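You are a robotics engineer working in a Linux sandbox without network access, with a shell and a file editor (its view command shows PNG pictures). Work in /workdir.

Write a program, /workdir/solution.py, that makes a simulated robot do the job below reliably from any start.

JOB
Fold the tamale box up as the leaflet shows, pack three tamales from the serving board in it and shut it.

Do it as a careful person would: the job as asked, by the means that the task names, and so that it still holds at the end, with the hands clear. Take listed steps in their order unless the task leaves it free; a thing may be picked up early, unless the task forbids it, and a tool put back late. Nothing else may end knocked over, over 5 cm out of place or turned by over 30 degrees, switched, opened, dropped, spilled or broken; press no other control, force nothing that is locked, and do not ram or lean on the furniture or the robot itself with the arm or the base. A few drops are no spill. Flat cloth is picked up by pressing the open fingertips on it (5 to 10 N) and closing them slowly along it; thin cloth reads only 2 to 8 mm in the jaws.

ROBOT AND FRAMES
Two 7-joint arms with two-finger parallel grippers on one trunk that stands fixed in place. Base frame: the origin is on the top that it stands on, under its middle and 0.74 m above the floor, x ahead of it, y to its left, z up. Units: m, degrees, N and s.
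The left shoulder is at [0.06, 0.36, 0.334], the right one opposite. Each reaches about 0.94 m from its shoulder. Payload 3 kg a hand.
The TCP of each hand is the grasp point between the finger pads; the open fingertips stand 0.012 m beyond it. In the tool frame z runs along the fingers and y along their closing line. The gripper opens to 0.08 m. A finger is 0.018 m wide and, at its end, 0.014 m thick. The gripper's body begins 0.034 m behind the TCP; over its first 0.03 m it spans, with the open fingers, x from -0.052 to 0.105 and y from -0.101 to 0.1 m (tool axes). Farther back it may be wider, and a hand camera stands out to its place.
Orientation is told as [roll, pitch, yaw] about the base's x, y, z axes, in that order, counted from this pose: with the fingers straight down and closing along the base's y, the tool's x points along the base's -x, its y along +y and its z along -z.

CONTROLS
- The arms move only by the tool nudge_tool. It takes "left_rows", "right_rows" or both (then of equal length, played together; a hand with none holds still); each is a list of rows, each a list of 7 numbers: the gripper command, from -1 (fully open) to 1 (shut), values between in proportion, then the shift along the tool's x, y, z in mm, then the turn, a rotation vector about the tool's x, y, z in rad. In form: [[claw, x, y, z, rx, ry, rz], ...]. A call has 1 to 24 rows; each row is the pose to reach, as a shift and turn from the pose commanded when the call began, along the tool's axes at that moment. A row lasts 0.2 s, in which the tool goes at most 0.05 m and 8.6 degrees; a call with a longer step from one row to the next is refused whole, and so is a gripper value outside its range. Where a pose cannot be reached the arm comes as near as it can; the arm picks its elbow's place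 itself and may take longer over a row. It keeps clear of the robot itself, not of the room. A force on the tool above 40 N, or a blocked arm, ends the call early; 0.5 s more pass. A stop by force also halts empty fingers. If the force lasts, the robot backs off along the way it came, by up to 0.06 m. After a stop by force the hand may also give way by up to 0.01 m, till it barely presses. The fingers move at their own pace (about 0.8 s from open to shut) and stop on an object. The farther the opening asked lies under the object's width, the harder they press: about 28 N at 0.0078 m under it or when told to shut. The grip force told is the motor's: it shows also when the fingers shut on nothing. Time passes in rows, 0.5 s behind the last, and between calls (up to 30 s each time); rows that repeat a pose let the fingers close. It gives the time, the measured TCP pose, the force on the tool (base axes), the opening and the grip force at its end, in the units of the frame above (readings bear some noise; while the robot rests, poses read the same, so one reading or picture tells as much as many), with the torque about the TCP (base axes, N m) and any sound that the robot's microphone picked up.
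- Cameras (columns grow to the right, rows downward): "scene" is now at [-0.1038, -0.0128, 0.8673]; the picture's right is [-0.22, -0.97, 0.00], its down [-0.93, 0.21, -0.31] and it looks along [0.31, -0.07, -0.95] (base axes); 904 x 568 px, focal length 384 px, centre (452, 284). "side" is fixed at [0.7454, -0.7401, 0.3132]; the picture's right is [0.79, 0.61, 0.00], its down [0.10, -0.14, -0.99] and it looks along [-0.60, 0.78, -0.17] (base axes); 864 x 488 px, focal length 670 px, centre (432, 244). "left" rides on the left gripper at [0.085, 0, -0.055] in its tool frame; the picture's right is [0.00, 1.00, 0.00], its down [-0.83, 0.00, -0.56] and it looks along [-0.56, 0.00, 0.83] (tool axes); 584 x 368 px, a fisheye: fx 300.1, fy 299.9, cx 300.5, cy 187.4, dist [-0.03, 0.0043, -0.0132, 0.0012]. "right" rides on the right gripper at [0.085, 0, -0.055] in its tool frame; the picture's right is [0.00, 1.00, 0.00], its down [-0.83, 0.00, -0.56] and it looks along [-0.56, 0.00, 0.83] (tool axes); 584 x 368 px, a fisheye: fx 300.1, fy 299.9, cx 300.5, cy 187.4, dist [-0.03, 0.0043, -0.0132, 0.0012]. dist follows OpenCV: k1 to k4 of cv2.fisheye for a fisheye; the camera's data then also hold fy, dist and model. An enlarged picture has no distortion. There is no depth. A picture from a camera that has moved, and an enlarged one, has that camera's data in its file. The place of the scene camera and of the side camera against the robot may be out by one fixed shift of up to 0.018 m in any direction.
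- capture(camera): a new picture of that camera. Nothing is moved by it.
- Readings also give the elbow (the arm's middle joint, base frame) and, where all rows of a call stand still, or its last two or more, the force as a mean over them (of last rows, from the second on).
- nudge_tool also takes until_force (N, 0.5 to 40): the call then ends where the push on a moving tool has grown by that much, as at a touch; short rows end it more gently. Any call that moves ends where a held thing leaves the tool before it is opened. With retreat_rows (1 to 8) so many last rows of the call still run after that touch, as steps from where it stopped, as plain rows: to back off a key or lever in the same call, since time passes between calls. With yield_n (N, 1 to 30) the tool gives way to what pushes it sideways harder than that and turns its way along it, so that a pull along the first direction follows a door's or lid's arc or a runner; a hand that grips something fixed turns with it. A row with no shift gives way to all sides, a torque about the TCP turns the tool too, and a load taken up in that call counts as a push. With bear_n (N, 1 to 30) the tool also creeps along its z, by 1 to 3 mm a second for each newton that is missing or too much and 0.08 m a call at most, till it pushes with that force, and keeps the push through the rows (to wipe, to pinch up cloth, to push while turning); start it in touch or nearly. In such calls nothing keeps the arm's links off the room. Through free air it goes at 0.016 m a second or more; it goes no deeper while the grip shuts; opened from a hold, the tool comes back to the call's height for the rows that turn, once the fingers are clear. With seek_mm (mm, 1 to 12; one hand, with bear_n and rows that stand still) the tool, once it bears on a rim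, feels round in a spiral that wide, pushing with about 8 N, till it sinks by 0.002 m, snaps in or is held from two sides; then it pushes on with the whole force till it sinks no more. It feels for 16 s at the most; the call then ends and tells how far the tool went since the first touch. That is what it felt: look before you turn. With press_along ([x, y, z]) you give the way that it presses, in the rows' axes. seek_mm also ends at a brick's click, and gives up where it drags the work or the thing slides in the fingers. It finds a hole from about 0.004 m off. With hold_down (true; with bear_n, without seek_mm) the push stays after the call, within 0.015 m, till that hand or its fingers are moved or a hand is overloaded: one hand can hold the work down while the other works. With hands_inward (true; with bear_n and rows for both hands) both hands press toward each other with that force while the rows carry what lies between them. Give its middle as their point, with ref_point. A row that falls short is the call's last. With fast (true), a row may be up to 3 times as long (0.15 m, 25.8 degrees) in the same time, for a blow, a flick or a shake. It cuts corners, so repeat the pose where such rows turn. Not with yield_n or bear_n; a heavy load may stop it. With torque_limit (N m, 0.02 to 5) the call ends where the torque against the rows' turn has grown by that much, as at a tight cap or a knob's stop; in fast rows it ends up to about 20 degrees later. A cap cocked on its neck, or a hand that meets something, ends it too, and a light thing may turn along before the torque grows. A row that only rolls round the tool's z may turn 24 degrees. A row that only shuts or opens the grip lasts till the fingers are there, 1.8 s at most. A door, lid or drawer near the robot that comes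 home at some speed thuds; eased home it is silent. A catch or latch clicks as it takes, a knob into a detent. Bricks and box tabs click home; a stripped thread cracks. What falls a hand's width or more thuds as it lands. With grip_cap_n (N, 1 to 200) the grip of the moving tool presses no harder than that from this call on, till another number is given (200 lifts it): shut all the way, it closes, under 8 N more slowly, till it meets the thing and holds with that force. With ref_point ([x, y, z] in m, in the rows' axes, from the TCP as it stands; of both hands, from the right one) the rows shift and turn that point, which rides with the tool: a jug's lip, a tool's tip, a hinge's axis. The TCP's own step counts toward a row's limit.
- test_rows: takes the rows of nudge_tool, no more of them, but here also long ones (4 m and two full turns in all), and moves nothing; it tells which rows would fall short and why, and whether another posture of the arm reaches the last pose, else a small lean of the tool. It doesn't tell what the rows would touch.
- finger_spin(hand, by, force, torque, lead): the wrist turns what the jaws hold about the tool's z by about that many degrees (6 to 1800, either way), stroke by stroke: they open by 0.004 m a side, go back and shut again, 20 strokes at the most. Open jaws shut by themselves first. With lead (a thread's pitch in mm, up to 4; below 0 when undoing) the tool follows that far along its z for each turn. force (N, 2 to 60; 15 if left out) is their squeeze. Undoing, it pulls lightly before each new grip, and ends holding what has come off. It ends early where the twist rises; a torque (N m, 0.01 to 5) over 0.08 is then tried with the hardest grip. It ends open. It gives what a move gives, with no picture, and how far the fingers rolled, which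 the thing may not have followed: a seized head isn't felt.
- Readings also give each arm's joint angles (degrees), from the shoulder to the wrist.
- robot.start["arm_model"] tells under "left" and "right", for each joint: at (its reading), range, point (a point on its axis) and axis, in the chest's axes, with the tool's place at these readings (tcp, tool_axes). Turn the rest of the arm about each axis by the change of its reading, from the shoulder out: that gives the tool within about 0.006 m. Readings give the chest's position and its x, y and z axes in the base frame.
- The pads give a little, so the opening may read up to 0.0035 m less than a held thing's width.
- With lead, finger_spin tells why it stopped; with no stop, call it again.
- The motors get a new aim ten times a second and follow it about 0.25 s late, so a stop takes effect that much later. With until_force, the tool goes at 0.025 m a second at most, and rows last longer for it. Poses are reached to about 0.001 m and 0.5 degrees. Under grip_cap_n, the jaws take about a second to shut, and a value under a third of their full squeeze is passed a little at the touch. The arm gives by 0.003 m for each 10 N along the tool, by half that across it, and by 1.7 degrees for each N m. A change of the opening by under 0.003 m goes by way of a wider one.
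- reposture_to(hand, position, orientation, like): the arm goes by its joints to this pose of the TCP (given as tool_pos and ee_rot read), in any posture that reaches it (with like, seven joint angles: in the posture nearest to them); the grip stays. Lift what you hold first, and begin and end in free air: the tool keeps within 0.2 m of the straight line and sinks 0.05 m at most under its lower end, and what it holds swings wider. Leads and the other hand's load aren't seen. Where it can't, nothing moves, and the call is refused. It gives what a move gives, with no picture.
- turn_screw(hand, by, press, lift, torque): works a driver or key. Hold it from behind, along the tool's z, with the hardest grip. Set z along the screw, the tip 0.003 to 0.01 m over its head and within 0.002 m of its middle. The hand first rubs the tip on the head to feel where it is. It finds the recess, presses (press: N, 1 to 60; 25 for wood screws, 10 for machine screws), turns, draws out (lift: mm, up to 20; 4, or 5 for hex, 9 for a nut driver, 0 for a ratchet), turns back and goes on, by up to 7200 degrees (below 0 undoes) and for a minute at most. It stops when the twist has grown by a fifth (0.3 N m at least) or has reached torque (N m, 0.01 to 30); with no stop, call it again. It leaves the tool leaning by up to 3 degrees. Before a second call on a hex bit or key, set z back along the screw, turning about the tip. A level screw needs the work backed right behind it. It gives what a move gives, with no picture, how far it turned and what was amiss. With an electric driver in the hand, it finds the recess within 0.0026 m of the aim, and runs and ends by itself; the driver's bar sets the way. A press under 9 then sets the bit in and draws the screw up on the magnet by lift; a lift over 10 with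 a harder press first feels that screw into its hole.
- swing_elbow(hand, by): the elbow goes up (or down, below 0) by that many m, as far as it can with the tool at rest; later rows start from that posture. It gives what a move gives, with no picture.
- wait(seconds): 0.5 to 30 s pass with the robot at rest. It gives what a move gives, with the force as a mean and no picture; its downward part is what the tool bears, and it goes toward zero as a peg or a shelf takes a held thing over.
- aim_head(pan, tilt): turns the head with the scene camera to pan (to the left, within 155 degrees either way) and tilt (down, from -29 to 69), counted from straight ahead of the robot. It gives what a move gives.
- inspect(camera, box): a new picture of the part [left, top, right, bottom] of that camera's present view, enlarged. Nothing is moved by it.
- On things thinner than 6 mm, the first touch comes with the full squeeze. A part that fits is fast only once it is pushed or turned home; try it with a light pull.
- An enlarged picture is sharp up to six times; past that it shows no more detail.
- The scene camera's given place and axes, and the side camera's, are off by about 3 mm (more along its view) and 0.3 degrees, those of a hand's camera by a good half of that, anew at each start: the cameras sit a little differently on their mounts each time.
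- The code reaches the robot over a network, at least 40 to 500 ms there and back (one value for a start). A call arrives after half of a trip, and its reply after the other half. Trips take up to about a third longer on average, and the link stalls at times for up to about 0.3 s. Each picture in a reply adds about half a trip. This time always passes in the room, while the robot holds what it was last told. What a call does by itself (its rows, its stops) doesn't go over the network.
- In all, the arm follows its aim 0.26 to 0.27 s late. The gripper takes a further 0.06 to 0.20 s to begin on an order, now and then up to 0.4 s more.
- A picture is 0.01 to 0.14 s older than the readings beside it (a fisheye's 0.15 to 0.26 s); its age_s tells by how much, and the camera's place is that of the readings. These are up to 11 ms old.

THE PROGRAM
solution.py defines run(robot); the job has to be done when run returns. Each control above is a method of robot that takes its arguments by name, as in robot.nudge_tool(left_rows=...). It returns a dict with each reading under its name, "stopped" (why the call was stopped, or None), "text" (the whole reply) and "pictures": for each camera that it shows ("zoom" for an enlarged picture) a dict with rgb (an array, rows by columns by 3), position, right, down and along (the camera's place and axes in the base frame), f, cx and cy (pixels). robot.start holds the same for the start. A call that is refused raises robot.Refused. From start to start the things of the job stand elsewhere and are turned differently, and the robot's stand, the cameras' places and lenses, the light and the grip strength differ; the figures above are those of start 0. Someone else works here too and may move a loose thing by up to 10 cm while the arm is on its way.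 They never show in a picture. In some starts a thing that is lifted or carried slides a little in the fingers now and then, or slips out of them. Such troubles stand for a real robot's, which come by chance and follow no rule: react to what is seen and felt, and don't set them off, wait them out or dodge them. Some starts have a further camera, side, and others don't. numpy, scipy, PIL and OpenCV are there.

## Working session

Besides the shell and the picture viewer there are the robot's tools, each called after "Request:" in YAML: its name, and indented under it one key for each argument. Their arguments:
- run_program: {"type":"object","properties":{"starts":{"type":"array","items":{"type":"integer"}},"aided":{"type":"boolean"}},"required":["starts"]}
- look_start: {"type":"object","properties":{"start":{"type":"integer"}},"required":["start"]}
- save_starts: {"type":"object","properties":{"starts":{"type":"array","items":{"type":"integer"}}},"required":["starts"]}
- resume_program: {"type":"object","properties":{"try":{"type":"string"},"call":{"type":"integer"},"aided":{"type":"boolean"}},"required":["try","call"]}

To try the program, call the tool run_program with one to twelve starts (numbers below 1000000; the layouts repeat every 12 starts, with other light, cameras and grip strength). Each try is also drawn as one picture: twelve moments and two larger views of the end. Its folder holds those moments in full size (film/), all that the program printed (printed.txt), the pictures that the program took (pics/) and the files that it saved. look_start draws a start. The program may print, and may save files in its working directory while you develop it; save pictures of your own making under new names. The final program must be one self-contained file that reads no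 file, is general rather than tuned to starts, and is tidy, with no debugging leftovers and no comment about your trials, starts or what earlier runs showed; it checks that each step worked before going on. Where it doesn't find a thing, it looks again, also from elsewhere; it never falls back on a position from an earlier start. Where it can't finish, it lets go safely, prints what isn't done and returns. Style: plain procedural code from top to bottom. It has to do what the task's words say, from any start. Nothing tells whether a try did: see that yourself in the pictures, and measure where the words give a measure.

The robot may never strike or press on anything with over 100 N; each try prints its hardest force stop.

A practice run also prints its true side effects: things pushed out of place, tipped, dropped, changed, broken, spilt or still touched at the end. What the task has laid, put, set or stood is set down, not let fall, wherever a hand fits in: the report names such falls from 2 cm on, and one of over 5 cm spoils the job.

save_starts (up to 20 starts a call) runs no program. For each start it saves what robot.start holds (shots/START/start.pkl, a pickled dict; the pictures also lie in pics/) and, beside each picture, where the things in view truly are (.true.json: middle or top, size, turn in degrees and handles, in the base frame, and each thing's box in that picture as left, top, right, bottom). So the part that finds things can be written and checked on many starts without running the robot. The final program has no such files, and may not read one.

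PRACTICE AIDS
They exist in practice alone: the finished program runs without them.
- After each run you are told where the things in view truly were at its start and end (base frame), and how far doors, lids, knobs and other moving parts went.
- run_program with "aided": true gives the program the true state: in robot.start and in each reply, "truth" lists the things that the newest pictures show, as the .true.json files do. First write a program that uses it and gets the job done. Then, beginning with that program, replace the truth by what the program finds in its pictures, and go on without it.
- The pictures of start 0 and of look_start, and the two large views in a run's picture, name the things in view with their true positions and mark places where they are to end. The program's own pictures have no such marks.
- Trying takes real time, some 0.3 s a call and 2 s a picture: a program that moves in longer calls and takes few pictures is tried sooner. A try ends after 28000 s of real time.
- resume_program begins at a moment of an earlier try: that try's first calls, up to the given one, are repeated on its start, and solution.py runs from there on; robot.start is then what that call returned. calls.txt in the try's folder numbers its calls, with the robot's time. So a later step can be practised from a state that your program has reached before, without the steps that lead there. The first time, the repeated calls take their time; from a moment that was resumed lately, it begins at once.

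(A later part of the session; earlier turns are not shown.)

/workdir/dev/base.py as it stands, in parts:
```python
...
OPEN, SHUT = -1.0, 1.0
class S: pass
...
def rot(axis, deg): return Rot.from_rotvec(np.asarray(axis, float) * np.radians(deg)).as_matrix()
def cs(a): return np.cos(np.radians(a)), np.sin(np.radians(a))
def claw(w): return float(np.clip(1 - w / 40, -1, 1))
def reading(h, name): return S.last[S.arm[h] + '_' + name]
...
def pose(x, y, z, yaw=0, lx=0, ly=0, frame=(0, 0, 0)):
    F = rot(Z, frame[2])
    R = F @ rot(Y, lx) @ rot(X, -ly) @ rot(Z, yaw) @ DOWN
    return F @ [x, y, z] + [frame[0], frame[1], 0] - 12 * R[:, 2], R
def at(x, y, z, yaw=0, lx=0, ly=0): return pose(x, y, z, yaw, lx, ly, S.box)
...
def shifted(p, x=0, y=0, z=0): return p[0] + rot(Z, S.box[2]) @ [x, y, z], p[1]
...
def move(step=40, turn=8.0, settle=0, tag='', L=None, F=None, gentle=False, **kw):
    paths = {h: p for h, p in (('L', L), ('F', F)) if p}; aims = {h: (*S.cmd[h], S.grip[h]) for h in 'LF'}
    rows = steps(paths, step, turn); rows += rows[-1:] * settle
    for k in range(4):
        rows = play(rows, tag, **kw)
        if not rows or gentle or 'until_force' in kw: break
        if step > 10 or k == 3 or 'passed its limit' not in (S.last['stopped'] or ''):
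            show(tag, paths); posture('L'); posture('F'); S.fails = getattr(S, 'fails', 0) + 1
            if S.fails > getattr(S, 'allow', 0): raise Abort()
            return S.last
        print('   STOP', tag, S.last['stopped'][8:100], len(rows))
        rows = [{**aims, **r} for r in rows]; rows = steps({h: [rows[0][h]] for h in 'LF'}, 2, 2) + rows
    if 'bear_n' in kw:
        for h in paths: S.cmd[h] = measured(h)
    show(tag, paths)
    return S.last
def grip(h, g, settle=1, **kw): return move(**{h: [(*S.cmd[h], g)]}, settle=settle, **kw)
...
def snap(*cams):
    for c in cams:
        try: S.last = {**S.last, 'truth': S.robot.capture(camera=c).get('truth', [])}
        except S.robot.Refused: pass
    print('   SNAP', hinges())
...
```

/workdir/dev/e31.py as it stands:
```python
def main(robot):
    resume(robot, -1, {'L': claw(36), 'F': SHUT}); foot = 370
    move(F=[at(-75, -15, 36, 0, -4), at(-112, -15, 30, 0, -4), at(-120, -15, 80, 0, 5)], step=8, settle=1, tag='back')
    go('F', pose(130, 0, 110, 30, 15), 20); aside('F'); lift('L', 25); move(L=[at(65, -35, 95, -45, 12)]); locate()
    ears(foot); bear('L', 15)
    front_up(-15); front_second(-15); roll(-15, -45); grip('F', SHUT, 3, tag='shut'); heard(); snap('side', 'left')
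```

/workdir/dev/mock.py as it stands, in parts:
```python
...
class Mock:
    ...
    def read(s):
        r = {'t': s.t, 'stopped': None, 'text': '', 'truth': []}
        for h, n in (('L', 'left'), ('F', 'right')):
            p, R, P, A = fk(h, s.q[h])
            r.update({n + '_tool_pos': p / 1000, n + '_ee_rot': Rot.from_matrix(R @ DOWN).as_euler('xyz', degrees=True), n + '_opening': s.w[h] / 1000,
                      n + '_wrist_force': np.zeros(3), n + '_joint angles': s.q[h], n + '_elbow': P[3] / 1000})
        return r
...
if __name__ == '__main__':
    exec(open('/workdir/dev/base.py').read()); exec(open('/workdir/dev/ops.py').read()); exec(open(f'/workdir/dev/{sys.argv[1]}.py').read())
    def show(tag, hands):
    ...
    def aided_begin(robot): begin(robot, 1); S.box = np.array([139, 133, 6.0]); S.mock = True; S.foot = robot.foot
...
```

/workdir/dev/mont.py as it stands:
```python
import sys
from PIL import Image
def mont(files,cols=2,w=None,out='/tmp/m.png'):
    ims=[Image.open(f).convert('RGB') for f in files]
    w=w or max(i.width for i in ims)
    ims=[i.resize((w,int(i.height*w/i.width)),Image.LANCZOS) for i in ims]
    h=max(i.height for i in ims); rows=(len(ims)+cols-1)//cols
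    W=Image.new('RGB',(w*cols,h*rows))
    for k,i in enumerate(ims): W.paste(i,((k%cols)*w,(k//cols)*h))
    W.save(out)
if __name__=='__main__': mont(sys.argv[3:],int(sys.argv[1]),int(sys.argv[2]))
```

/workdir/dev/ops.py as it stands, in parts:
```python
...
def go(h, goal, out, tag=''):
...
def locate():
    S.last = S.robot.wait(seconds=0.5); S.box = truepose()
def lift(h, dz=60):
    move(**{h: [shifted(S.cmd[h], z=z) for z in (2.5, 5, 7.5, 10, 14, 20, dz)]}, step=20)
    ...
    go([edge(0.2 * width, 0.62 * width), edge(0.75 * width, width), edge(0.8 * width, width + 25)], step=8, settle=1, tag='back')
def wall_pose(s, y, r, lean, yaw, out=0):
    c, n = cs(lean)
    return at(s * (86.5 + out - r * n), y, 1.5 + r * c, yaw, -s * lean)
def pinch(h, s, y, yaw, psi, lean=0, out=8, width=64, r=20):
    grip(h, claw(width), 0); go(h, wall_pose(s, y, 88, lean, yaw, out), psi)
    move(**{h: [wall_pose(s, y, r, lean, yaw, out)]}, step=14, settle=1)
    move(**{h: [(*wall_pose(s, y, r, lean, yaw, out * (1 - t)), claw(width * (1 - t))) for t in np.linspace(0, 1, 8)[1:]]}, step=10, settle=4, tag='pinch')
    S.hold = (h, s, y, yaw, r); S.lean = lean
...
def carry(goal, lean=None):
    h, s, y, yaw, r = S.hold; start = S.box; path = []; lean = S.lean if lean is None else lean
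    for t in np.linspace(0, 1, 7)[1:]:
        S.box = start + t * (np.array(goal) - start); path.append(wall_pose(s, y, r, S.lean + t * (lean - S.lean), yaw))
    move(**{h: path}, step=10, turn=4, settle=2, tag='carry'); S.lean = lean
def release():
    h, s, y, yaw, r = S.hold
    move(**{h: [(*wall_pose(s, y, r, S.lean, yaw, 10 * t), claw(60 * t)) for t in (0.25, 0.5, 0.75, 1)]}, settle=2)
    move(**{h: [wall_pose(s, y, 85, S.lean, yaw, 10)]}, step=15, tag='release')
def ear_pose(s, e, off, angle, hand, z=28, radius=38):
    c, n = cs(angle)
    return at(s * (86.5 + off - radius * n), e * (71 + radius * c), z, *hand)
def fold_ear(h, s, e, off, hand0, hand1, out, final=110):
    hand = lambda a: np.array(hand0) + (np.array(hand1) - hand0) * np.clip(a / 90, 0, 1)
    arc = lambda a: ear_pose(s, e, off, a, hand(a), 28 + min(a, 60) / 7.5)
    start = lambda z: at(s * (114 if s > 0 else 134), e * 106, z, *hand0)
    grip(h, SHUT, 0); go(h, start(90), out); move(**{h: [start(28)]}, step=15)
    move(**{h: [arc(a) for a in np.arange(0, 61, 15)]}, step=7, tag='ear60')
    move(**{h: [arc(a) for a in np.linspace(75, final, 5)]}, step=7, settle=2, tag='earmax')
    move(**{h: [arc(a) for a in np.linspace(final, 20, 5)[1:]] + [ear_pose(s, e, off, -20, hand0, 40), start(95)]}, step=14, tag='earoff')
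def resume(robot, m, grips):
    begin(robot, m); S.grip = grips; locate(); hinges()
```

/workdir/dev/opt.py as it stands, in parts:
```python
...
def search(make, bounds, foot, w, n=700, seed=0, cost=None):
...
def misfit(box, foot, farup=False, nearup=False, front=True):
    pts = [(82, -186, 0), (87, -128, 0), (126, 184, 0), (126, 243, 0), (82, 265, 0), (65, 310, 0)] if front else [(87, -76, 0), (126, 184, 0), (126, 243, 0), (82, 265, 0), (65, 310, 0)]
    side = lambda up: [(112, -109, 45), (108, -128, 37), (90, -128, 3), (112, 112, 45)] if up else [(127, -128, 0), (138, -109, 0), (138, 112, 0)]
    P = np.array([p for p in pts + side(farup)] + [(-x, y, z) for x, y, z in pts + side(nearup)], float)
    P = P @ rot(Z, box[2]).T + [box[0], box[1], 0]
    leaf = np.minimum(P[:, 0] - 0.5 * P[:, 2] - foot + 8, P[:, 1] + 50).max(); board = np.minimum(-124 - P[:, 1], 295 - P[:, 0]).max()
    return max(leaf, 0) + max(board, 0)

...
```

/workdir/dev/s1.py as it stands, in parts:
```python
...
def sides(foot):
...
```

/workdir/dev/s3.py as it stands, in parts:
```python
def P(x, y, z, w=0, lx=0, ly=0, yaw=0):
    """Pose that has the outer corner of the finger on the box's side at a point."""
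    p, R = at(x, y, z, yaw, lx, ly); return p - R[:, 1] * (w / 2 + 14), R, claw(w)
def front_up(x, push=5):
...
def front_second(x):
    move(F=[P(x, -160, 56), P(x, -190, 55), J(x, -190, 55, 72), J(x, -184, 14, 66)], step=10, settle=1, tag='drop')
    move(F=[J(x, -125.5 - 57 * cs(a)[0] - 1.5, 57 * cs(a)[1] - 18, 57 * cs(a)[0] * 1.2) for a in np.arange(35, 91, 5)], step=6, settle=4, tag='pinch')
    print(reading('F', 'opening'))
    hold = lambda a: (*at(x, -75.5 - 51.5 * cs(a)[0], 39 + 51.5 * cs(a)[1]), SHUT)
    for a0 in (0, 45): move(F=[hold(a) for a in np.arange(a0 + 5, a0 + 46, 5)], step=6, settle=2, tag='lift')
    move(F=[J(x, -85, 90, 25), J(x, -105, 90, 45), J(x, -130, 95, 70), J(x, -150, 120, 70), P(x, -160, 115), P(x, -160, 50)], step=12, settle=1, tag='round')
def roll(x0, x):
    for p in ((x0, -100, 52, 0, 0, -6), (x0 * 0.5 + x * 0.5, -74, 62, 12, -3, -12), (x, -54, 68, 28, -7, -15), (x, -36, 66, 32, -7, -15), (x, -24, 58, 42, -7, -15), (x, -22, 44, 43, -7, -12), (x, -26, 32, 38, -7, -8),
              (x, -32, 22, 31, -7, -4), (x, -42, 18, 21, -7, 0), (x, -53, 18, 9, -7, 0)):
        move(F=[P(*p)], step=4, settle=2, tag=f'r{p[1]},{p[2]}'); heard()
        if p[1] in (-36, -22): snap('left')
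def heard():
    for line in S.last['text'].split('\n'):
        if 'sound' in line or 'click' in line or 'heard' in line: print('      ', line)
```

```bash
cd /workdir; export OMP_NUM_THREADS=1; cat > /tmp/o6.py <<'E'
import sys; sys.path.insert(0,'/workdir/dev')
exec(open('/workdir/dev/opt.py').read()); exec(open('/workdir/dev/s3.py').read())
foot=float(sys.argv[1]); kind=sys.argv[2]
def post(s,x,y,z,hand):
    p,R=at(x,y,z,*hand); return p+s*R[:,1]*25,R
def path(s,hand):
    pts=[(130 if s<0 else 112,108,90),(130 if s<0 else 112,108,12)]+[(86.5-42*cs(a)[1],71+42*cs(a)[0],z) for a,z in ((0,16),(55,30),(112,36),(20,90))]
    return [post(s,s*x,-y,z,hand) for x,y,z in pts]
def make(v):
    S.box=np.array([v['cx'],v['cy'],v['yaw']]); out=[]
    if 'n' in kind: out.append({'L':(v['sH'],[wall_pose(1,48,22,v['lean'],-90)]),'F':(v['sN'],path(-1,(v['a'],v['lx'],v['ly'])))})
    if 'f' in kind: out.append({'L':(v['sH'],[wall_pose(1,48,22,0,-90)]),'F':(v['sF'],path(1,(v['b'],v['fx'],v['fy'])))})
    return out
B=dict(cx=(foot-210,foot-105),cy=(55,160),yaw=(-20,30),sH=(0,50))
if 'n' in kind: B.update(sN=(-10,50),lx=(-10,2),ly=(-12,0),lean=(0,10),a=(70,115))
if 'f' in kind: B.update(sF=(-10,50),fx=(-15,5),fy=(-12,0),b=(70,115))
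def cost(v): return 2*misfit([v['cx'],v['cy'],v['yaw']],foot,True,True)
print(kind,end=' '); search(make,B,foot,{'F':36,'L':3},n=800,cost=cost,seed=int(sys.argv[3]))
E
(python3 /tmp/o6.py 350 nf 0 & (python3 /tmp/o6.py 350 n 1;python3 /tmp/o6.py 350 f 1); wait)
```

```text
n foot 350.0 score 1 {'cx': 211, 'cy': 157, 'yaw': 16, 'sH': 0, 'sN': 6, 'lx': -9, 'ly': -12, 'lean': 9, 'a': 93}
    {'L': [18, 12, 0, 164, -116, 5, 60], 'F': [17, 8, 48, 158, -72, 4, 25]} Llim=10(j4) Fpole=36(hand/)
f foot 350.0 score 3 {'cx': 180, 'cy': 83, 'yaw': -2, 'sH': 10, 'sF': 7, 'fx': -15, 'fy': -12, 'b': 93}
    {'L': [-3, 17, 34, 162, -69, 10, 7], 'F': [4, 10, 43, 155, -97, 9, 49]} arms=41(hand/hand) Llim=12(j4)
nf foot 350.0 score -12 {'cx': 172, 'cy': 79, 'yaw': 10, 'sH': 8, 'sN': 5, 'lx': -9, 'ly': -3, 'lean': 1, 'a': 98, 'sF': 22, 'fx': -3, 'fy': -7, 'b': 93}
    {'L': [2, 15, 29, 164, -80, 8, 30], 'F': [114, -8, -36, 170, -51, 16, 19]} arms=36(hand/hand) Lself=59(strip/l3) Llim=10(j4) Fpole=30(hand/) Flim=4(j4)
    {'L': [2, 15, 29, 165, -74, 7, 24], 'F': [-25, 23, 69, 154, -61, 21, -3]} arms=33(hand/hand) Lself=58(strip/l2) Llim=9(j4) Fleaf=16(hand) Flim=14(j4)
```

```bash
cd /workdir; export OMP_NUM_THREADS=1; python3 - <<'E'
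s=open('dev/ops.py').read()
i=s.index('def ear_pose'); j=s.index('def resume')
s=s[:i]+'''def fold_ear(h, s, e, start, hand, out, final=112, width=40):
    def post(x, y, z):
        p, R = at(s * x, e * y, z, *hand); across = rot(Z, S.box[2]) @ X
        return p - s * np.sign(R[:, 1] @ across) * R[:, 1] * (width / 2 + 7), R
    arc = lambda a: post(86.5 - 42 * cs(a)[1], 71 + 42 * cs(a)[0], 18 + min(a, 90) / 5)
    grip(h, claw(width), 0); go(h, post(start, 108, 90), out); move(**{h: [post(start, 108, 14)]}, step=15)
    move(**{h: [arc(a) for a in np.arange(0, 61, 15)]}, step=6, tag='ear60')
    move(**{h: [arc(a) for a in np.linspace(75, final, 5)]}, step=7, settle=2, tag='earmax')
    move(**{h: [arc(a) for a in np.linspace(final, 25, 5)[1:]] + [shifted(arc(15), z=75)]}, step=14, tag='earoff')
'''+s[j:]
open('dev/ops.py','w').write(s)
E
cat > dev/s2.py <<'E'
def ears(foot):
    pinch('L', 1, -50, -90, 15, 12, 4, 76, 22)
    carry([foot - 172, 76, -6], 0); release(); locate()
    pinch('L', 1, 48, -90, 15, 0, 6, 60, 22)
    carry([foot - 170, 88, -3], 0)
    go('F', pose(300, -130, 150, 80, -5, -5), 15)
    fold_ear('F', 1, -1, 114, (93, -13, -12), 10)
    carry([foot - 142, 150, 16], 8)
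    fold_ear('F', -1, -1, 132, (93, -8, -12), 8)
    go('F', at(-20, -150, 100, 45, -5, -5), 10)
    carry([foot - 146, 135, 16], 0)
E
cat > /tmp/mk2.py <<'E'
def main(robot):
    aided_begin(robot); foot = S.foot
    sides(foot); print('EARS'); ears(foot); front_up(-15); front_second(-15); roll(-15, -45)
E
cat dev/s1.py dev/s2.py dev/s3.py /tmp/mk2.py > dev/x.py; python3 dev/mock.py x 370 | cut -c1-170; python3 dev/mock.py x 350 | cut -c1-170 | sed -n '/EARS/,$p'
```

```text
   wander [-18.  23. -51.]
push     t=59 L[305,145,13] q[-24,31,45,156,-86,22,113] !! Llim=6(j7)
drop     t=68 L[312,146,18] q[-25,30,46,156,-83,21,110] !! Lself=52(strip/l2)
back     t=76 L[300,144,89] q[-59,22,85,165,-53,25,87] !! Lself=45(strip/l2)
aside    t=80 L[338,190,282] q[-106,39,136,152,-17,71,27] !! Lself=45(strip/l2)
   wander [51. 28.  3.]
   wander [  4.  -1. -78.]
   wander [51. 38. 18.]
         t=117 F[93,94,92] q[13,34,63,141,-31,33,90] !! arms=35(hand/l7)
         t=125 L[286,136,24] q[-26,30,51,158,-85,23,86] !! Lself=50(strip/l2)
up       t=153 F[150,105,41] q[38,29,35,138,-54,25,108] !! arms=33(hand/hand)
over     t=157 F[175,110,32] q[37,32,34,135,-55,25,106] !! arms=7(hand/hand)
back     t=162 F[112,97,90] q[21,26,55,142,-32,30,92] !! arms=12(hand/hand)
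EARS
         t=179 L[305,99,99] q[-46,15,85,161,-70,26,24] !! Lself=50(strip/l2)
   wander [ -70.  -79. -135.]
         t=209 F[299,-131,162] q[74,-24,-40,171,-35,25,-13] !! Flim=3(j4)
         t=210 F[299,-131,162] q[74,-24,-40,171,-35,25,-13] !! Flim=3(j4)
   wander [ 51. -30.   9.]
         t=214 F[279,-28,95] q[-6,13,49,154,-92,10,41] !! Flim=3(j4)
4.440892098500626e-18
lift     t=291 F[230,58,102] q[7,20,56,145,-37,29,78] !! arms=18(hand/hand)
round    t=296 F[257,-36,62] q[5,16,44,156,-44,16,74] !! arms=16(hand/hand)
r-54,68  t=305 F[203,42,72] q[51,18,4,148,-81,-6,119] !! Flim=-0(j7)
r-36,66  t=307 F[199,57,70] q[50,19,7,147,-77,-5,117] !! Flim=0(j7)
r-24,58  t=309 F[197,64,60] q[55,22,3,144,-82,-6,123] !! Flim=-4(j7)
r-22,44  t=311 F[196,65,48] q[52,23,8,144,-74,-1,116] !! arms=31(hand/hand) Flim=-2(j7)
r-26,32  t=313 F[196,64,39] q[49,24,13,144,-67,4,110] !! arms=29(hand/hand) Flim=6(j7)
r-32,22  t=315 F[197,62,32] q[47,24,16,144,-62,10,106] !! arms=28(hand/hand)
r-42,18  t=317 F[198,58,30] q[46,24,18,144,-57,15,102] !! arms=27(hand/hand)
r-53,18  t=318 F[199,53,30] q[46,24,18,144,-58,15,103] !! arms=28(hand/hand)
EARS
         t=179 L[303,99,99] q[-47,15,85,161,-70,26,24] !! Lself=49(strip/l2)
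         t=181 L[316,102,35] q[-20,29,54,153,-93,31,40] !! Lleaf=-1(hand)
pinch    t=184 L[313,101,35] q[-20,29,54,154,-93,31,41] !! Lleaf=-1(hand)
carry    t=188 L[259,17,35] q[-13,40,59,147,-77,35,16] !! Lleaf=4(hand)
   wander [ -70.  -79. -135.]
         t=209 F[299,-131,162] q[74,-24,-40,171,-35,25,-13] !! Flim=3(j4)
         t=210 F[299,-131,162] q[74,-24,-40,171,-35,25,-13] !! Flim=3(j4)
   wander [ 52. -31.   3.]
         t=214 F[259,-28,95] q[-8,12,54,155,-94,11,45] !! Flim=3(j4)
carry    t=254 L[274,205,36] q[3,12,13,167,-80,3,22] !! Lself=49(strip/l3)
4.440892098500626e-18
lift     t=291 F[210,58,102] q[6,20,58,146,-38,29,81] !! arms=18(hand/hand)
round    t=296 F[237,-36,62] q[7,15,44,158,-44,15,77] !! arms=16(hand/hand)
r-54,68  t=305 F[183,41,72] q[52,18,5,147,-91,-5,132] !! Flim=-13(j7)
r-36,66  t=307 F[179,57,70] q[53,19,7,146,-85,-4,127] !! Flim=-12(j7)
r-24,58  t=309 F[177,64,60] q[55,21,6,143,-91,-4,134] !! Flim=-15(j7)
r-22,44  t=311 F[177,65,48] q[54,23,8,144,-79,-1,123] !! arms=31(hand/hand) Flim=-11(j7)
r-26,32  t=313 F[176,64,39] q[51,23,13,145,-70,5,115] !! arms=29(hand/hand) Flim=-1(j7)
r-32,22  t=315 F[177,62,32] q[49,24,16,145,-64,10,110] !! arms=28(hand/hand)
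r-42,18  t=317 F[178,58,30] q[48,24,19,144,-58,15,106] !! arms=27(hand/hand)
r-53,18  t=318 F[179,53,30] q[48,24,19,145,-59,15,106] !! arms=28(hand/hand)
```

```bash
cd /workdir; export OMP_NUM_THREADS=1; sed -i "/pose(300, -130, 150, 80/d; s/(93, -13, -12), 10)/(93, -13, -12), 20)/" dev/s2.py
python3 - <<'E'
s=open('dev/s3.py').read()
s=s.replace("39 + 51.5 * cs(a)[1]), SHUT)","39 + 51.5 * cs(a)[1], 0, -a / 15, 0), SHUT)")
open('dev/s3.py','w').write(s)
E
git diff 2>/dev/null | head -0; sed -i 's/, 0, -a \/ 15, 0), SHUT)/), SHUT)/' dev/s3.py
cat dev/s1.py dev/s2.py dev/s3.py /tmp/mk2.py > dev/x.py; python3 dev/mock.py x 370 | cut -c1-170 | sed -n '/EARS/,/lift/p'
sed -i "s/'F': SHUT}); foot = 370/'F': SHUT}); foot = 370; S.cmd['L'] = shifted(S.cmd['L'], z=-5.9)/" dev/e31.py
cat dev/base.py dev/ops.py dev/s1.py dev/s2.py dev/s3.py dev/e31.py > solution.py; python3 -c "import ast;ast.parse(open('solution.py').read())"
```

```text
EARS
         t=179 L[305,99,99] q[-46,15,85,161,-70,26,24] !! Lself=50(strip/l2)
   wander [ 41.   6. -12.]
4.440892098500626e-18
lift     t=287 F[230,58,102] q[7,20,56,145,-37,29,78] !! arms=18(hand/hand)
```

```bash
cd /workdir; export OMP_NUM_THREADS=1; for p in 5 30 38; do sed -i "s/pinch('L', 1, -50, -90, [0-9]*,/pinch('L', 1, -50, -90, $p,/" dev/s2.py; cat dev/s1.py dev/s2.py dev/s3.py /tmp/mk2.py > dev/x.py; echo $p; python3 dev/mock.py x 370 v | cut -c1-170 | sed -n '/EARS/,/ear60/p' | head -9; done
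```

```text
5
EARS
         t=179 L[305,99,99] q[-44,5,84,162,-57,17,16] !! Lself=51(strip/l2)
pinch    t=184 L[315,101,35] q[-11,24,46,153,-91,25,40]  
carry    t=188 L[279,17,35] q[-9,36,54,146,-71,30,11]  
release  t=192 L[289,16,98] q[-24,28,71,150,-55,33,-1]  
pinch    t=202 L[289,115,35] q[-5,19,36,159,-65,13,-1]  
carry    t=205 L[289,131,36] q[-6,18,35,161,-67,11,1]  
   wander [ 41.   6. -12.]
ear60    t=215 F[216,-9,35] q[-9,39,60,152,-112,35,58]  
30
EARS
         t=179 L[305,99,99] q[-49,30,86,159,-80,39,29] !! Lself=51(strip/l2)
pinch    t=184 L[315,101,35] q[-30,37,62,154,-96,40,39]  
carry    t=188 L[279,17,35] q[-20,48,63,145,-81,43,15]  
release  t=192 L[289,16,98] q[-31,44,77,148,-69,46,7]  
pinch    t=202 L[289,115,35] q[-5,19,36,159,-65,13,-1]  
carry    t=205 L[289,131,36] q[-6,18,35,161,-67,11,1]  
   wander [ 41.   6. -12.]
ear60    t=215 F[216,-9,35] q[-9,39,60,152,-112,35,58]  
38
EARS
         t=179 L[305,99,99] q[-49,38,86,159,-84,46,30] !! Lself=52(strip/l2)
pinch    t=184 L[315,101,35] q[-34,43,66,154,-99,45,38]  
carry    t=188 L[279,17,36] q[-23,53,66,145,-84,47,16]  
release  t=192 L[289,16,99] q[-32,49,79,147,-73,51,9]  
pinch    t=202 L[289,115,35] q[-5,19,36,159,-65,13,-1]  
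carry    t=205 L[289,131,36] q[-6,18,35,161,-67,11,1]  
   wander [ 41.   6. -12.]
ear60    t=215 F[216,-9,35] q[-9,39,60,152,-112,35,58]  
```

```bash
cd /workdir; export OMP_NUM_THREADS=1; python3 - <<'E'
s=open('dev/ops.py').read()
s=s.replace('''def wall_pose(s, y, r, lean, yaw, out=0):
    c, n = cs(lean)
    return at(s * (86.5 + out - r * n), y, 1.5 + r * c, yaw, -s * lean)
def pinch(h, s, y, yaw, psi, lean=0, out=8, width=64, r=20):
    grip(h, claw(width), 0); go(h, wall_pose(s, y, 88, lean, yaw, out), psi)
    move(**{h: [wall_pose(s, y, r, lean, yaw, out)]}, step=14, settle=1)''','''def wall_pose(s, y, r, lean, yaw, out=0, ly=0):
    c, n = cs(lean)
    return at(s * (86.5 + out - r * n), y, 1.5 + r * c, yaw, -s * lean, ly)
def pinch(h, s, y, yaw, psi, lean=0, out=8, width=64, r=20, enter=None):
    enter = y if enter is None else enter
    grip(h, claw(width), 0); go(h, wall_pose(s, enter, 80, lean, yaw, out, -8), psi)
    move(**{h: [wall_pose(s, enter, r + 8, lean, yaw, out, -4), wall_pose(s, y, r, lean, yaw, out)]}, step=14, settle=1)''')
open('dev/ops.py','w').write(s)
s=open('dev/s2.py').read()
i=s.index("    pinch('L', 1, -50"); j=s.index("    carry([foot - 170")
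s=s[:i]+"    pinch('L', 1, 48, -90, 15, 10, 6, 72, 22, -40)\n"+s[j:]
open('dev/s2.py','w').write(s)
E
cat dev/s1.py dev/s2.py dev/s3.py /tmp/mk2.py > dev/x.py; python3 dev/mock.py x 370 v | cut -c1-170 | sed -n '/EARS/,/land/p'; python3 dev/mock.py x 350 | cut -c1-170 | sed -n '/EARS/,/lift/p'
cat dev/base.py dev/ops.py dev/s1.py dev/s2.py dev/s3.py dev/e31.py > solution.py; python3 -c "import ast;ast.parse(open('solution.py').read())"
```

```text
EARS
pinch    t=185 L[297,197,35] q[-31,19,48,163,-105,19,41]  
carry    t=189 L[289,131,36] q[-26,26,52,159,-78,21,8]  
   wander [ 41.   6. -12.]
ear60    t=199 F[216,-9,35] q[-9,39,60,152,-112,35,58]  
earmax   t=202 F[216,28,41] q[-4,41,60,148,-107,37,56]  
earoff   t=206 F[241,-30,101] q[-27,18,75,158,-94,19,45]  
carry    t=210 L[293,219,35] q[-33,17,46,165,-104,17,41]  
ear60    t=221 F[230,54,46] q[17,30,37,142,-91,11,28]  
earmax   t=224 F[222,90,52] q[19,32,39,139,-84,14,23]  
earoff   t=227 F[210,28,112] q[2,11,54,157,-58,6,2]  
carry    t=234 L[294,205,36] q[-33,19,45,165,-83,14,20] !! Lself=43(strip/l2)
land     t=244 F[267,-71,11] q[12,25,27,153,-70,12,91]  
EARS
         t=182 L[301,199,35] q[-31,19,48,163,-105,19,40] !! Lleaf=-1(hand)
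pinch    t=185 L[295,197,35] q[-30,19,48,163,-106,19,41] !! Lleaf=11(hand)
   wander [ 43.   8. -12.]
earoff   t=206 F[221,-30,101] q[-28,18,79,160,-95,20,48] !! Fself=51(strip/l2)
carry    t=210 L[273,219,35] q[-33,16,47,167,-107,17,46] !! Lself=47(strip/l2)
         t=211 F[221,-30,101] q[-28,18,79,160,-95,20,48] !! Fself=51(strip/l2)
         t=215 F[135,16,106] q[5,9,60,159,-73,6,26] !! Fself=51(strip/l2)
carry    t=234 L[274,205,35] q[-33,18,46,167,-88,13,25] !! Lself=35(strip/l2)
4.440892098500626e-18
lift     t=271 F[210,58,102] q[6,20,58,146,-38,29,81] !! arms=18(hand/hand)
```

```bash
cd /workdir; export OMP_NUM_THREADS=1; sed -i "s/pinch('L', 1, 48, -90, 15,/pinch('L', 1, 48, -90, 4,/; s/foot - 146, 135, 16/foot - 143, 132, 16/" dev/s2.py
cat dev/s1.py dev/s2.py dev/s3.py /tmp/mk2.py > dev/x.py; python3 dev/mock.py x 370 | cut -c1-170 | sed -n '/EARS/,/lift/p'; python3 dev/mock.py x 350 | cut -c1-170 | sed -n '/EARS/,/lift/p'
cat dev/base.py dev/ops.py dev/s1.py dev/s2.py dev/s3.py dev/e31.py > solution.py; python3 -c "import ast;ast.parse(open('solution.py').read())"
```

```text
EARS
   wander [ 41.   6. -12.]
carry    t=234 L[297,202,35] q[-21,16,35,165,-79,10,17] !! Lself=52(strip/l2)
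4.440892098500626e-18
lift     t=271 F[233,55,102] q[6,20,56,145,-37,29,77] !! arms=18(hand/hand)
EARS
         t=182 L[301,199,35] q[-21,17,39,162,-106,15,42] !! Lleaf=-1(hand)
pinch    t=185 L[295,197,35] q[-20,16,39,163,-106,16,44] !! Lleaf=11(hand)
   wander [ 43.   8. -12.]
earoff   t=206 F[221,-30,101] q[-28,18,79,160,-95,20,48] !! Fself=51(strip/l2)
         t=211 F[221,-30,101] q[-28,18,79,160,-95,20,48] !! Fself=51(strip/l2)
         t=215 F[135,16,106] q[5,9,60,159,-73,6,26] !! Fself=51(strip/l2)
carry    t=234 L[277,202,35] q[-21,16,36,166,-84,9,24] !! Lself=44(strip/l2)
4.440892098500626e-18
lift     t=271 F[213,55,102] q[5,20,59,146,-38,28,81] !! arms=18(hand/hand)
```

Request:
resume_program:
  try: "056_start7"
  call: 66
  aided: true

```text
start 7: the program ran to its end; ended at 270 s after 52 calls; force stops 0; side effects: tamale box front is still touched; tamale box inner is still touched; tamale box left side is still touched; picture: runs/058_start7/film.png
truly, at the start (base frame, m): tamale box middle [0.139, -0.133, 0.002], turned 174.0 degrees; tamale middle [0.146, 0.195, 0.022], turned -180.0 degrees; tamale box inside top [0.139, -0.135, 0.003], turned 174.0 degrees; tamale middle [0.228, 0.195, 0.022], turned -175.0 degrees; tamale middle [0.064, 0.195, 0.022], turned 175.0 degrees; box leaflet middle [0.466, -0.182, 0.133], turned -87.0 degrees; door lever middle [0.772, 0.612, 0.281], turned to -0.0 degrees (shut 0.0, open 40.0); tamale box left front ear middle [0.261, -0.045, 0.002], turned to -0.0 degrees (shut 90.0, open 0.0); serving board middle [0.146, 0.195, 0.006], turned -90.0 degrees; tamale box left side middle [0.252, -0.144, 0.002], turned to -0.0 degrees (shut 90.0, open 0.0)
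truly, at the end (base frame, m): tamale box middle [0.227, -0.131, 0.002], turned 164.0 degrees; tamale middle [0.146, 0.195, 0.022], turned -180.0 degrees; tamale box inside top [0.226, -0.132, 0.003], turned 164.0 degrees; tamale middle [0.228, 0.195, 0.022], turned -175.0 degrees; tamale middle [0.064, 0.195, 0.022], turned 175.0 degrees; tamale box right front ear middle [0.191, -0.047, 0.028], turned to 89.7 degrees (shut 90.0, open 0.0); tamale box inner wall middle [0.241, -0.08, 0.032], turned to 48.9 degrees (shut 90.0, open 0.0); tamale box front wall middle [0.247, -0.06, 0.028], turned to 90.2 degrees (shut 90.0, open 0.0); tamale box left side middle [0.31, -0.155, 0.028], turned to 90.0 degrees (shut 90.0, open 0.0); tamale box wall top middle [0.246, -0.063, 0.054], turned to 97.3 degrees (shut 90.0, open 0.0); tamale box left back ear middle [0.282, -0.251, 0.028], turned to 0.0 degrees (shut 90.0, open 0.0); tamale box right side middle [0.143, -0.107, 0.028], turned to 90.0 degrees (shut 90.0, open 0.0); tamale box left front ear middle [0.301, -0.078, 0.028], turned to 89.7 degrees (shut 90.0, open 0.0); tamale box back wall middle [0.199, -0.227, 0.002], turned to 0.0 degrees (shut 90.0, open 0.0); tamale box left lid wing middle [0.269, -0.351, 0.002], turned to 0.6 degrees (shut 90.0, open 0.0); tamale box right back ear middle [0.104, -0.196, 0.028], turned to -25.7 degrees (shut 90.0, open 0.0)
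truly, parts that move: door lever turns from 0 (shut) to 40 (open) degrees: -0 at the start, -0 to -0 on the way, -0 at the end; tamale box left front ear turns from 90 (shut) to 0 (open) degrees: -0 at the start, -0 to 130.7 on the way, 89.7 at the end; tamale box left side turns from 90 (shut) to 0 (open) degrees: -0 at the start, -0 to 99.3 on the way, 90 at the end; tamale box right side turns from 90 (shut) to 0 (open) degrees: 154.5 at the start, 79.2 to 155.3 on the way, 90 at the end; tamale box right front ear turns from 90 (shut) to 0 (open) degrees: -56.1 at the start, -59.6 to 125.4 on the way, 89.7 at the end; tamale box right back ear turns from 90 (shut) to 0 (open) degrees: -56 at the start, -59.6 to -25.7 on the way, -25.7 at the end; tamale box front wall turns from 90 (shut) to 0 (open) degrees: 0 at the start, -5.4 to 90.5 on the way, 90.2 at the end; tamale box left back ear turns from 90 (shut) to 0 (open) degrees: 0 at the start, 0 to 0.1 on the way, 0 at the end
9] e=[-0.5 0.3 -1.1] f=[0.1 -0.8 0.6] q4,5=149,-58  | Ffe=65 Fs=90 Nfe=64 Ns=85 top=36 box=[226.0 131.0 16.0]
pinch t=241 F=[-15.7 -128.0 38.7] e=[-0.7 -1.0 -0.3] f=[-0.8 -3.0 0.2] q4,5=149,-48  | front=8 inner=10 Ffe=66 Fs=89 Nfe=64 Ns=85 top=73 box=[226.0 131.0 16.0]
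0.0026
lift t=244 F=[-15.3 -112.1 74.8] e=[-0.3 -0.2 -0.6] f=[0.2 -1.3 -2.3] q4,5=149,-36  | back=2 front=44 Ffe=87 Fs=90 Nfe=77 Ns=80 top=43 box=[226.0 131.0 16.0] tilt=2
lift t=247 F=[-15.1 -76.1 89.8] e=[-0.1 -0.6 -0.7] f=[0.5 -3.1 -2.8] q4,5=145,-33  | front=84 inner=-7 Ffe=89 Fs=90 Nfe=88 Ns=79 top=12 box=[225.0 132.0 15.0] tilt=2
round t=252 F=[-14.7 -173.4 49.6] e=[0.3 0.6 -0.4] f=[0.3 0.0 0.6] q4,5=155,-44  | front=38 Ffe=86 Fs=90 Nfe=74 top=36 box=[226.0 131.0 16.0]
r-100,52 t=256 F=[-14.6 -115.6 53.1] e=[0.4 -1.6 2.5] f=[-0.6 -5.0 7.5] q4,5=151,-44  | front=56 inner=2 Ffe=87 Fs=90 Nfe=81 Ns=80 top=52 box=[226.0 131.0 16.0]
r-74,62 t=258 F=[-29.7 -94.4 58.3] e=[0.1 -0.9 0.4] f=[1.6 -2.2 0.3] q4,5=152,-53  | front=82 inner=2 Ffe=89 Fs=89 Nfe=88 Ns=80 top=42 box=[223.0 133.0 14.0]
r-54,68 t=260 F=[-43.0 -80.3 61.6] e=[1.1 0.8 0.8] f=[1.2 -3.1 1.9] q4,5=151,-66  | front=90 inner=3 Ffe=90 Fs=89 Nfe=98 Ns=81 top=50 box=[222.0 134.0 14.0]
r-36,66 t=262 F=[-44.0 -65.1 58.7] e=[0.1 -0.1 0.4] f=[-1.2 -4.3 2.6] q4,5=151,-57  | front=90 inner=8 Ffe=90 Fs=90 Nfe=98 Ns=84 top=63 box=[220.0 139.0 11.0]
   SNAP front=90 inner=8 Ffe=90 Fs=90 Nfe=98 Ns=84 top=63 box=[220.0 139.0 11.0]
r-24,58 t=264 F=[-43.6 -58.1 49.9] e=[0.3 -0.3 0.9] f=[-0.2 -1.4 4.0] q4,5=149,-56  | front=90 inner=8 Ffe=90 Fs=89 Nfe=91 Ns=89 top=87 box=[221.0 136.0 13.0]
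r-22,44 t=266 F=[-43.3 -56.1 38.8] e=[0.8 0.6 2.1] f=[0.2 -0.1 5.6] q4,5=149,-48  | front=90 inner=17 Ffe=90 Fs=90 Nfe=90 Ns=90 top=98 box=[224.0 133.0 14.0]
   SNAP front=90 inner=17 Ffe=90 Fs=90 Nfe=90 Ns=90 top=98 box=[224.0 133.0 14.0]
r-26,32 t=268 F=[-45.4 -58.3 28.0] e=[-1.0 0.4 0.6] f=[-0.1 -0.0 3.1] q4,5=148,-47  | front=90 inner=36 Ffe=90 Fs=90 Nbe=-26 Nfe=90 Ns=90 top=96 box=[227.0 131.0 16.0]
r-32,22 t=270 F=[-45.5 -61.1 21.7] e=[0.0 0.0 0.0] f=[0.5 1.3 3.1] q4,5=146,-44 in row 4 (left hand): the held thing left the tool; the commanded pose is now the  | front=90 inner=49 Ffe=90 Fs=90 Nbe=-26 Nfe=90 Ns=90 top=97 box=[227.0 131.0 16.0]
    L q [-23, 17, 36, 164, -81, 10, 19] elbow [225, 376, 612]
    F q [63, 22, 1, 146, -44, 4, 92] elbow [143, -182, 596]
   SNAP front=90 inner=49 Ffe=90 Fs=90 Nbe=-26 Nfe=90 Ns=90 top=97 box=[227.0 131.0 16.0]
ABORTED
```

```bash
cd /workdir; cut -c1-190 runs/058_start7/printed.txt | head -22; tail -5 runs/058_start7/calls.txt; ls runs/058_start7/pics; python3 dev/mont.py 2 700 $(ls runs/058_start7/pics/*.png | tail -3) runs/058_start7/film/11*
```

```text
back t=151 F=[-117.8 -15.7 78.7] e=[2.2 -0.7 -1.3] f=[-0.0 -0.1 0.5] q4,5=142,-26  | Fs=63 Nbe=-28 Nfe=-28 Ns=88 box=[212.0 135.0 9.0]
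aside t=156 F=[64.4 -380.2 190.2] e=[0.0 -0.5 0.2] f=[-0.3 -0.8 0.7] q4,5=161,-30  | Fs=63 Nbe=-28 Nfe=-28 Ns=88 box=[212.0 134.0 9.0]
pinch t=171 L=[82.6 47.7 22.9] e=[-0.1 -0.3 -0.3] f=[-0.1 0.3 0.6] q4,5=163,-107  | Fs=99 Nbe=-28 Ns=88 box=[209.0 134.0 9.0]
carry t=175 L=[85.7 47.4 24.7] e=[-0.8 -0.6 1.2] f=[-0.0 0.1 0.0] q4,5=159,-74  | Fs=89 Nbe=-28 Ns=88 box=[199.0 86.0 -3.0] tilt=1
ear60 t=184 F=[24.8 -92.8 23.2] e=[0.8 0.6 -0.5] f=[0.2 -1.2 0.2] q4,5=151,-111  | Ffe=76 Fs=89 Nfe=-28 Ns=87 box=[199.0 88.0 -4.0]
earmax t=187 F=[20.6 -56.1 30.7] e=[-0.8 0.6 1.0] f=[0.2 -0.8 -0.4] q4,5=147,-105  | Ffe=131 Fs=89 Nfe=-28 Ns=87 box=[199.0 87.0 -3.0]
earoff t=190 F=[48.3 -114.3 88.8] e=[-1.1 -1.4 -0.8] f=[1.3 0.1 -0.4] q4,5=158,-93  | Ffe=67 Fs=89 Nfe=-28 Ns=87 box=[199.0 87.0 -3.0]
carry t=194 L=[83.8 48.8 25.1] e=[0.3 0.8 1.8] f=[-0.5 -0.2 3.1] q4,5=164,-103  | front=-4 Ffe=67 Fs=93 Nfe=-28 top=2 box=[226.0 149.0 16.0] tilt=1
ear60 t=202 F=[-23.5 -92.3 34.5] e=[-0.1 -1.7 0.4] f=[-0.5 -1.4 -0.2] q4,5=142,-91  | front=-5 Ffe=66 Fs=94 Nfe=74 Ns=87 top=2 box=[226.0 149.0 16.0] tilt=1
earmax t=204 F=[-21.2 -54.6 39.4] e=[-0.3 -0.7 -0.7] f=[-0.3 -0.9 -0.3] q4,5=138,-84  | front=-5 Ffe=66 Fs=94 Nfe=125 Ns=87 top=2 box=[227.0 149.0 16.0] tilt=1
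earoff t=208 F=[-49.5 -112.0 100.2] e=[-0.5 -1.8 0.1] f=[-0.4 0.4 0.3] q4,5=156,-58  | front=-5 Ffe=65 Fs=94 Nfe=64 Ns=85 top=2 box=[226.0 149.0 16.0] tilt=1
carry t=212 L=[85.9 48.5 23.3] e=[-0.6 0.5 -0.2] f=[0.3 0.3 1.8] q4,5=164,-80  | front=-2 Ffe=65 Fs=90 Nfe=64 box=[227.0 131.0 16.0] tilt=1
bear t=213 L=[86.2 47.9 22.8] e=[-0.3 -0.1 3.7] f=[0.2 0.6 19.8] q4,5=164,-79  | Ffe=65 Fs=90 Nfe=64 box=[227.0 131.0 16.0]
bear t=215 L=[86.1 47.7 22.8] e=[-0.4 -0.3 2.1] f=[0.5 3.6 12.1] q4,5=164,-79  | Ffe=65 Fs=90 Nfe=64 Ns=85 box=[227.0 131.0 16.0]
land t=222 F=[-15.0 -209.3 0.4] e=[-0.0 0.7 0.6] f=[-0.5 -1.1 3.1] q4,5=153,-68  | Ffe=65 Fs=90 Nfe=64 box=[227.0 131.0 16.0]
push t=226 F=[-16.5 -196.7 0.5] e=[-1.5 -1.4 -0.4] f=[-2.6 -8.0 0.0] q4,5=152,-66  | Ffe=65 Fs=90 Nfe=64 box=[226.0 132.0 16.0]
arc t=230 F=[-16.3 -183.4 44.6] e=[-1.3 -1.9 -0.9] f=[-0.5 -2.7 -0.8] q4,5=156,-47  | front=9 inner=14 Ffe=66 Fs=88 Nfe=64 top=20 box=[226.0 132.0 16.0]
B t=233 F=[-14.3 -143.5 55.3] e=[0.7 0.5 0.3] f=[-0.4 -2.1 2.3] q4,5=152,-42  | inner=12 Ffe=65 Fs=90 Nfe=64 Ns=85 top=76 box=[226.0 133.0 16.0]
drop t=238 F=[-15.5 -150.7 12.9] e=[-0.5 0.3 -1.1] f=[0.1 -0.8 0.6] q4,5=149,-58  | Ffe=65 Fs=90 Nfe=64 Ns=85 top=36 box=[226.0 131.0 16.0]
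pinch t=241 F=[-15.7 -128.0 38.7] e=[-0.7 -1.0 -0.3] f=[-0.8 -3.0 0.2] q4,5=149,-48  | front=8 inner=10 Ffe=66 Fs=89 Nfe=64 Ns=85 top=73 box=[226.0 131.0 16.0]
0.0026
lift t=244 F=[-15.3 -112.1 74.8] e=[-0.3 -0.2 -0.6] f=[0.2 -1.3 -2.3] q4,5=149,-36  | back=2 front=44 Ffe=87 Fs=90 Nfe=77 Ns=80 top=43 box=[226.0 131.0 16.0] tilt=2
114 265.8 s nudge_tool
115 265.9 s capture
116 268.2 s nudge_tool
117 269.6 s nudge_tool
118 269.7 s capture
148_left.json
148_left.png
151_left.json
151_left.png
154_side.json
154_side.png
```

View /tmp/m.png

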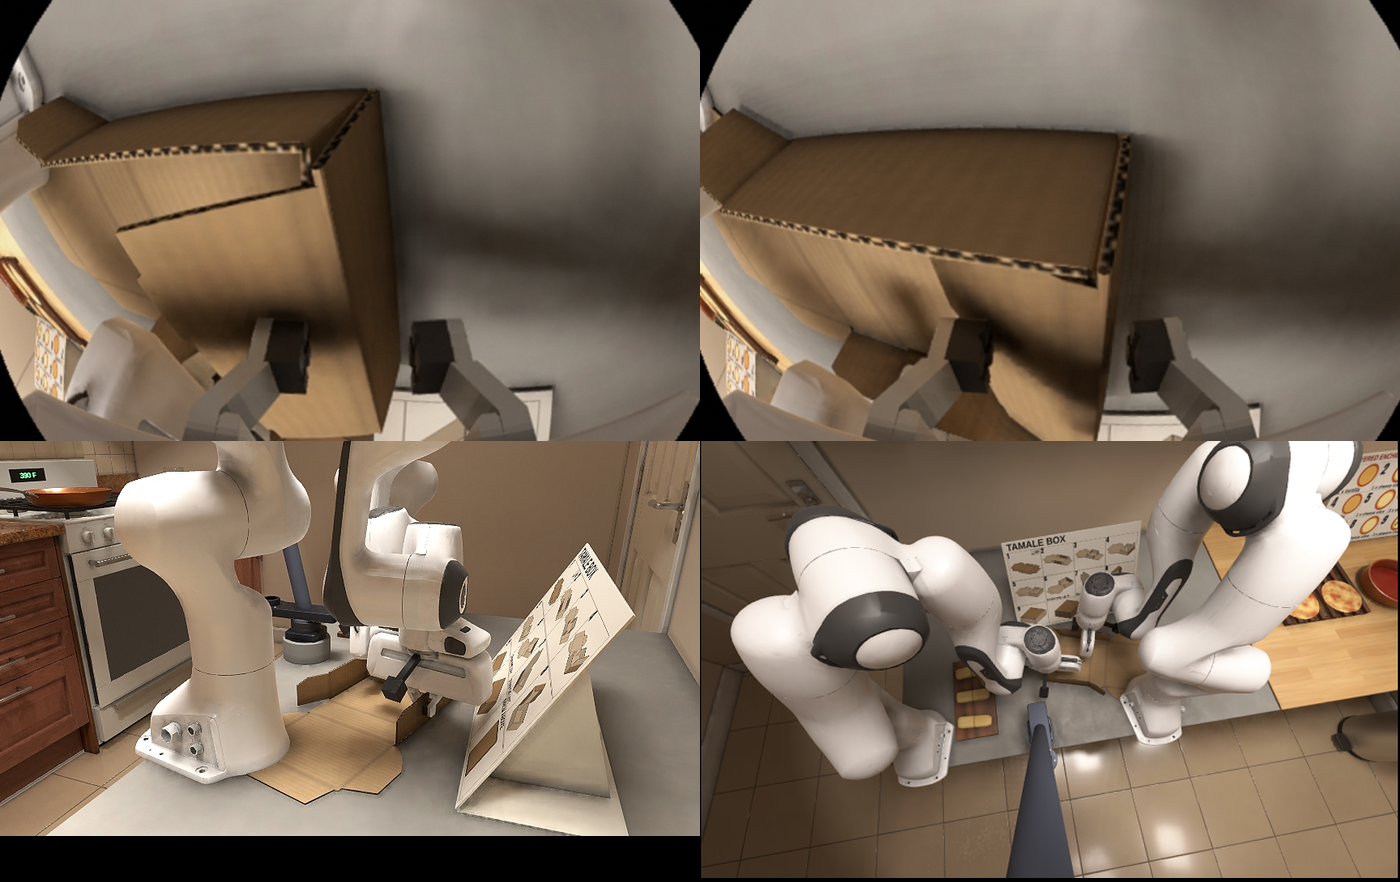

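```bash
cd /workdir; python3 - <<'E'
s=open('dev/base.py').read()
s=s.replace("        if step > 10 or k == 3 or 'passed its limit' not in (S.last['stopped'] or ''):","        why = S.last['stopped'] or ''\n        if k == 3 or not ('held thing left' in why or step <= 10 and 'passed its limit' in why):")
open('dev/base.py','w').write(s)
E
cat > dev/e32.py <<'E'
def main(robot):
    resume(robot, -1, {'L': SHUT, 'F': claw(33)}); x = -45; S.cmd['L'] = shifted(S.cmd['L'], z=-2.1)
    for p in ((x, -32, 22, 31, -7, -4), (x, -42, 18, 21, -7, 0), (x, -48, 18, 15, -7, 0), (x, -52, 18, 11, -7, 0)):
        move(F=[P(*p)], step=4, settle=3, tag=f'r{p[1]},{p[2]}'); heard(); print(reading('F', 'opening'), reading('F', 'grasp_force'))
    grip('F', SHUT, 3, tag='shut'); heard(); print(reading('F', 'opening')); print(S.last['text'][-300:]); snap('left')
    grip('F', claw(30), 3, tag='open'); heard(); snap('left'); lift('F', 70); snap('left')
E
cat dev/base.py dev/ops.py dev/s1.py dev/s2.py dev/s3.py dev/e32.py > solution.py; python3 -c "import ast;ast.parse(open('solution.py').read())"
```

```text
(no output)
```

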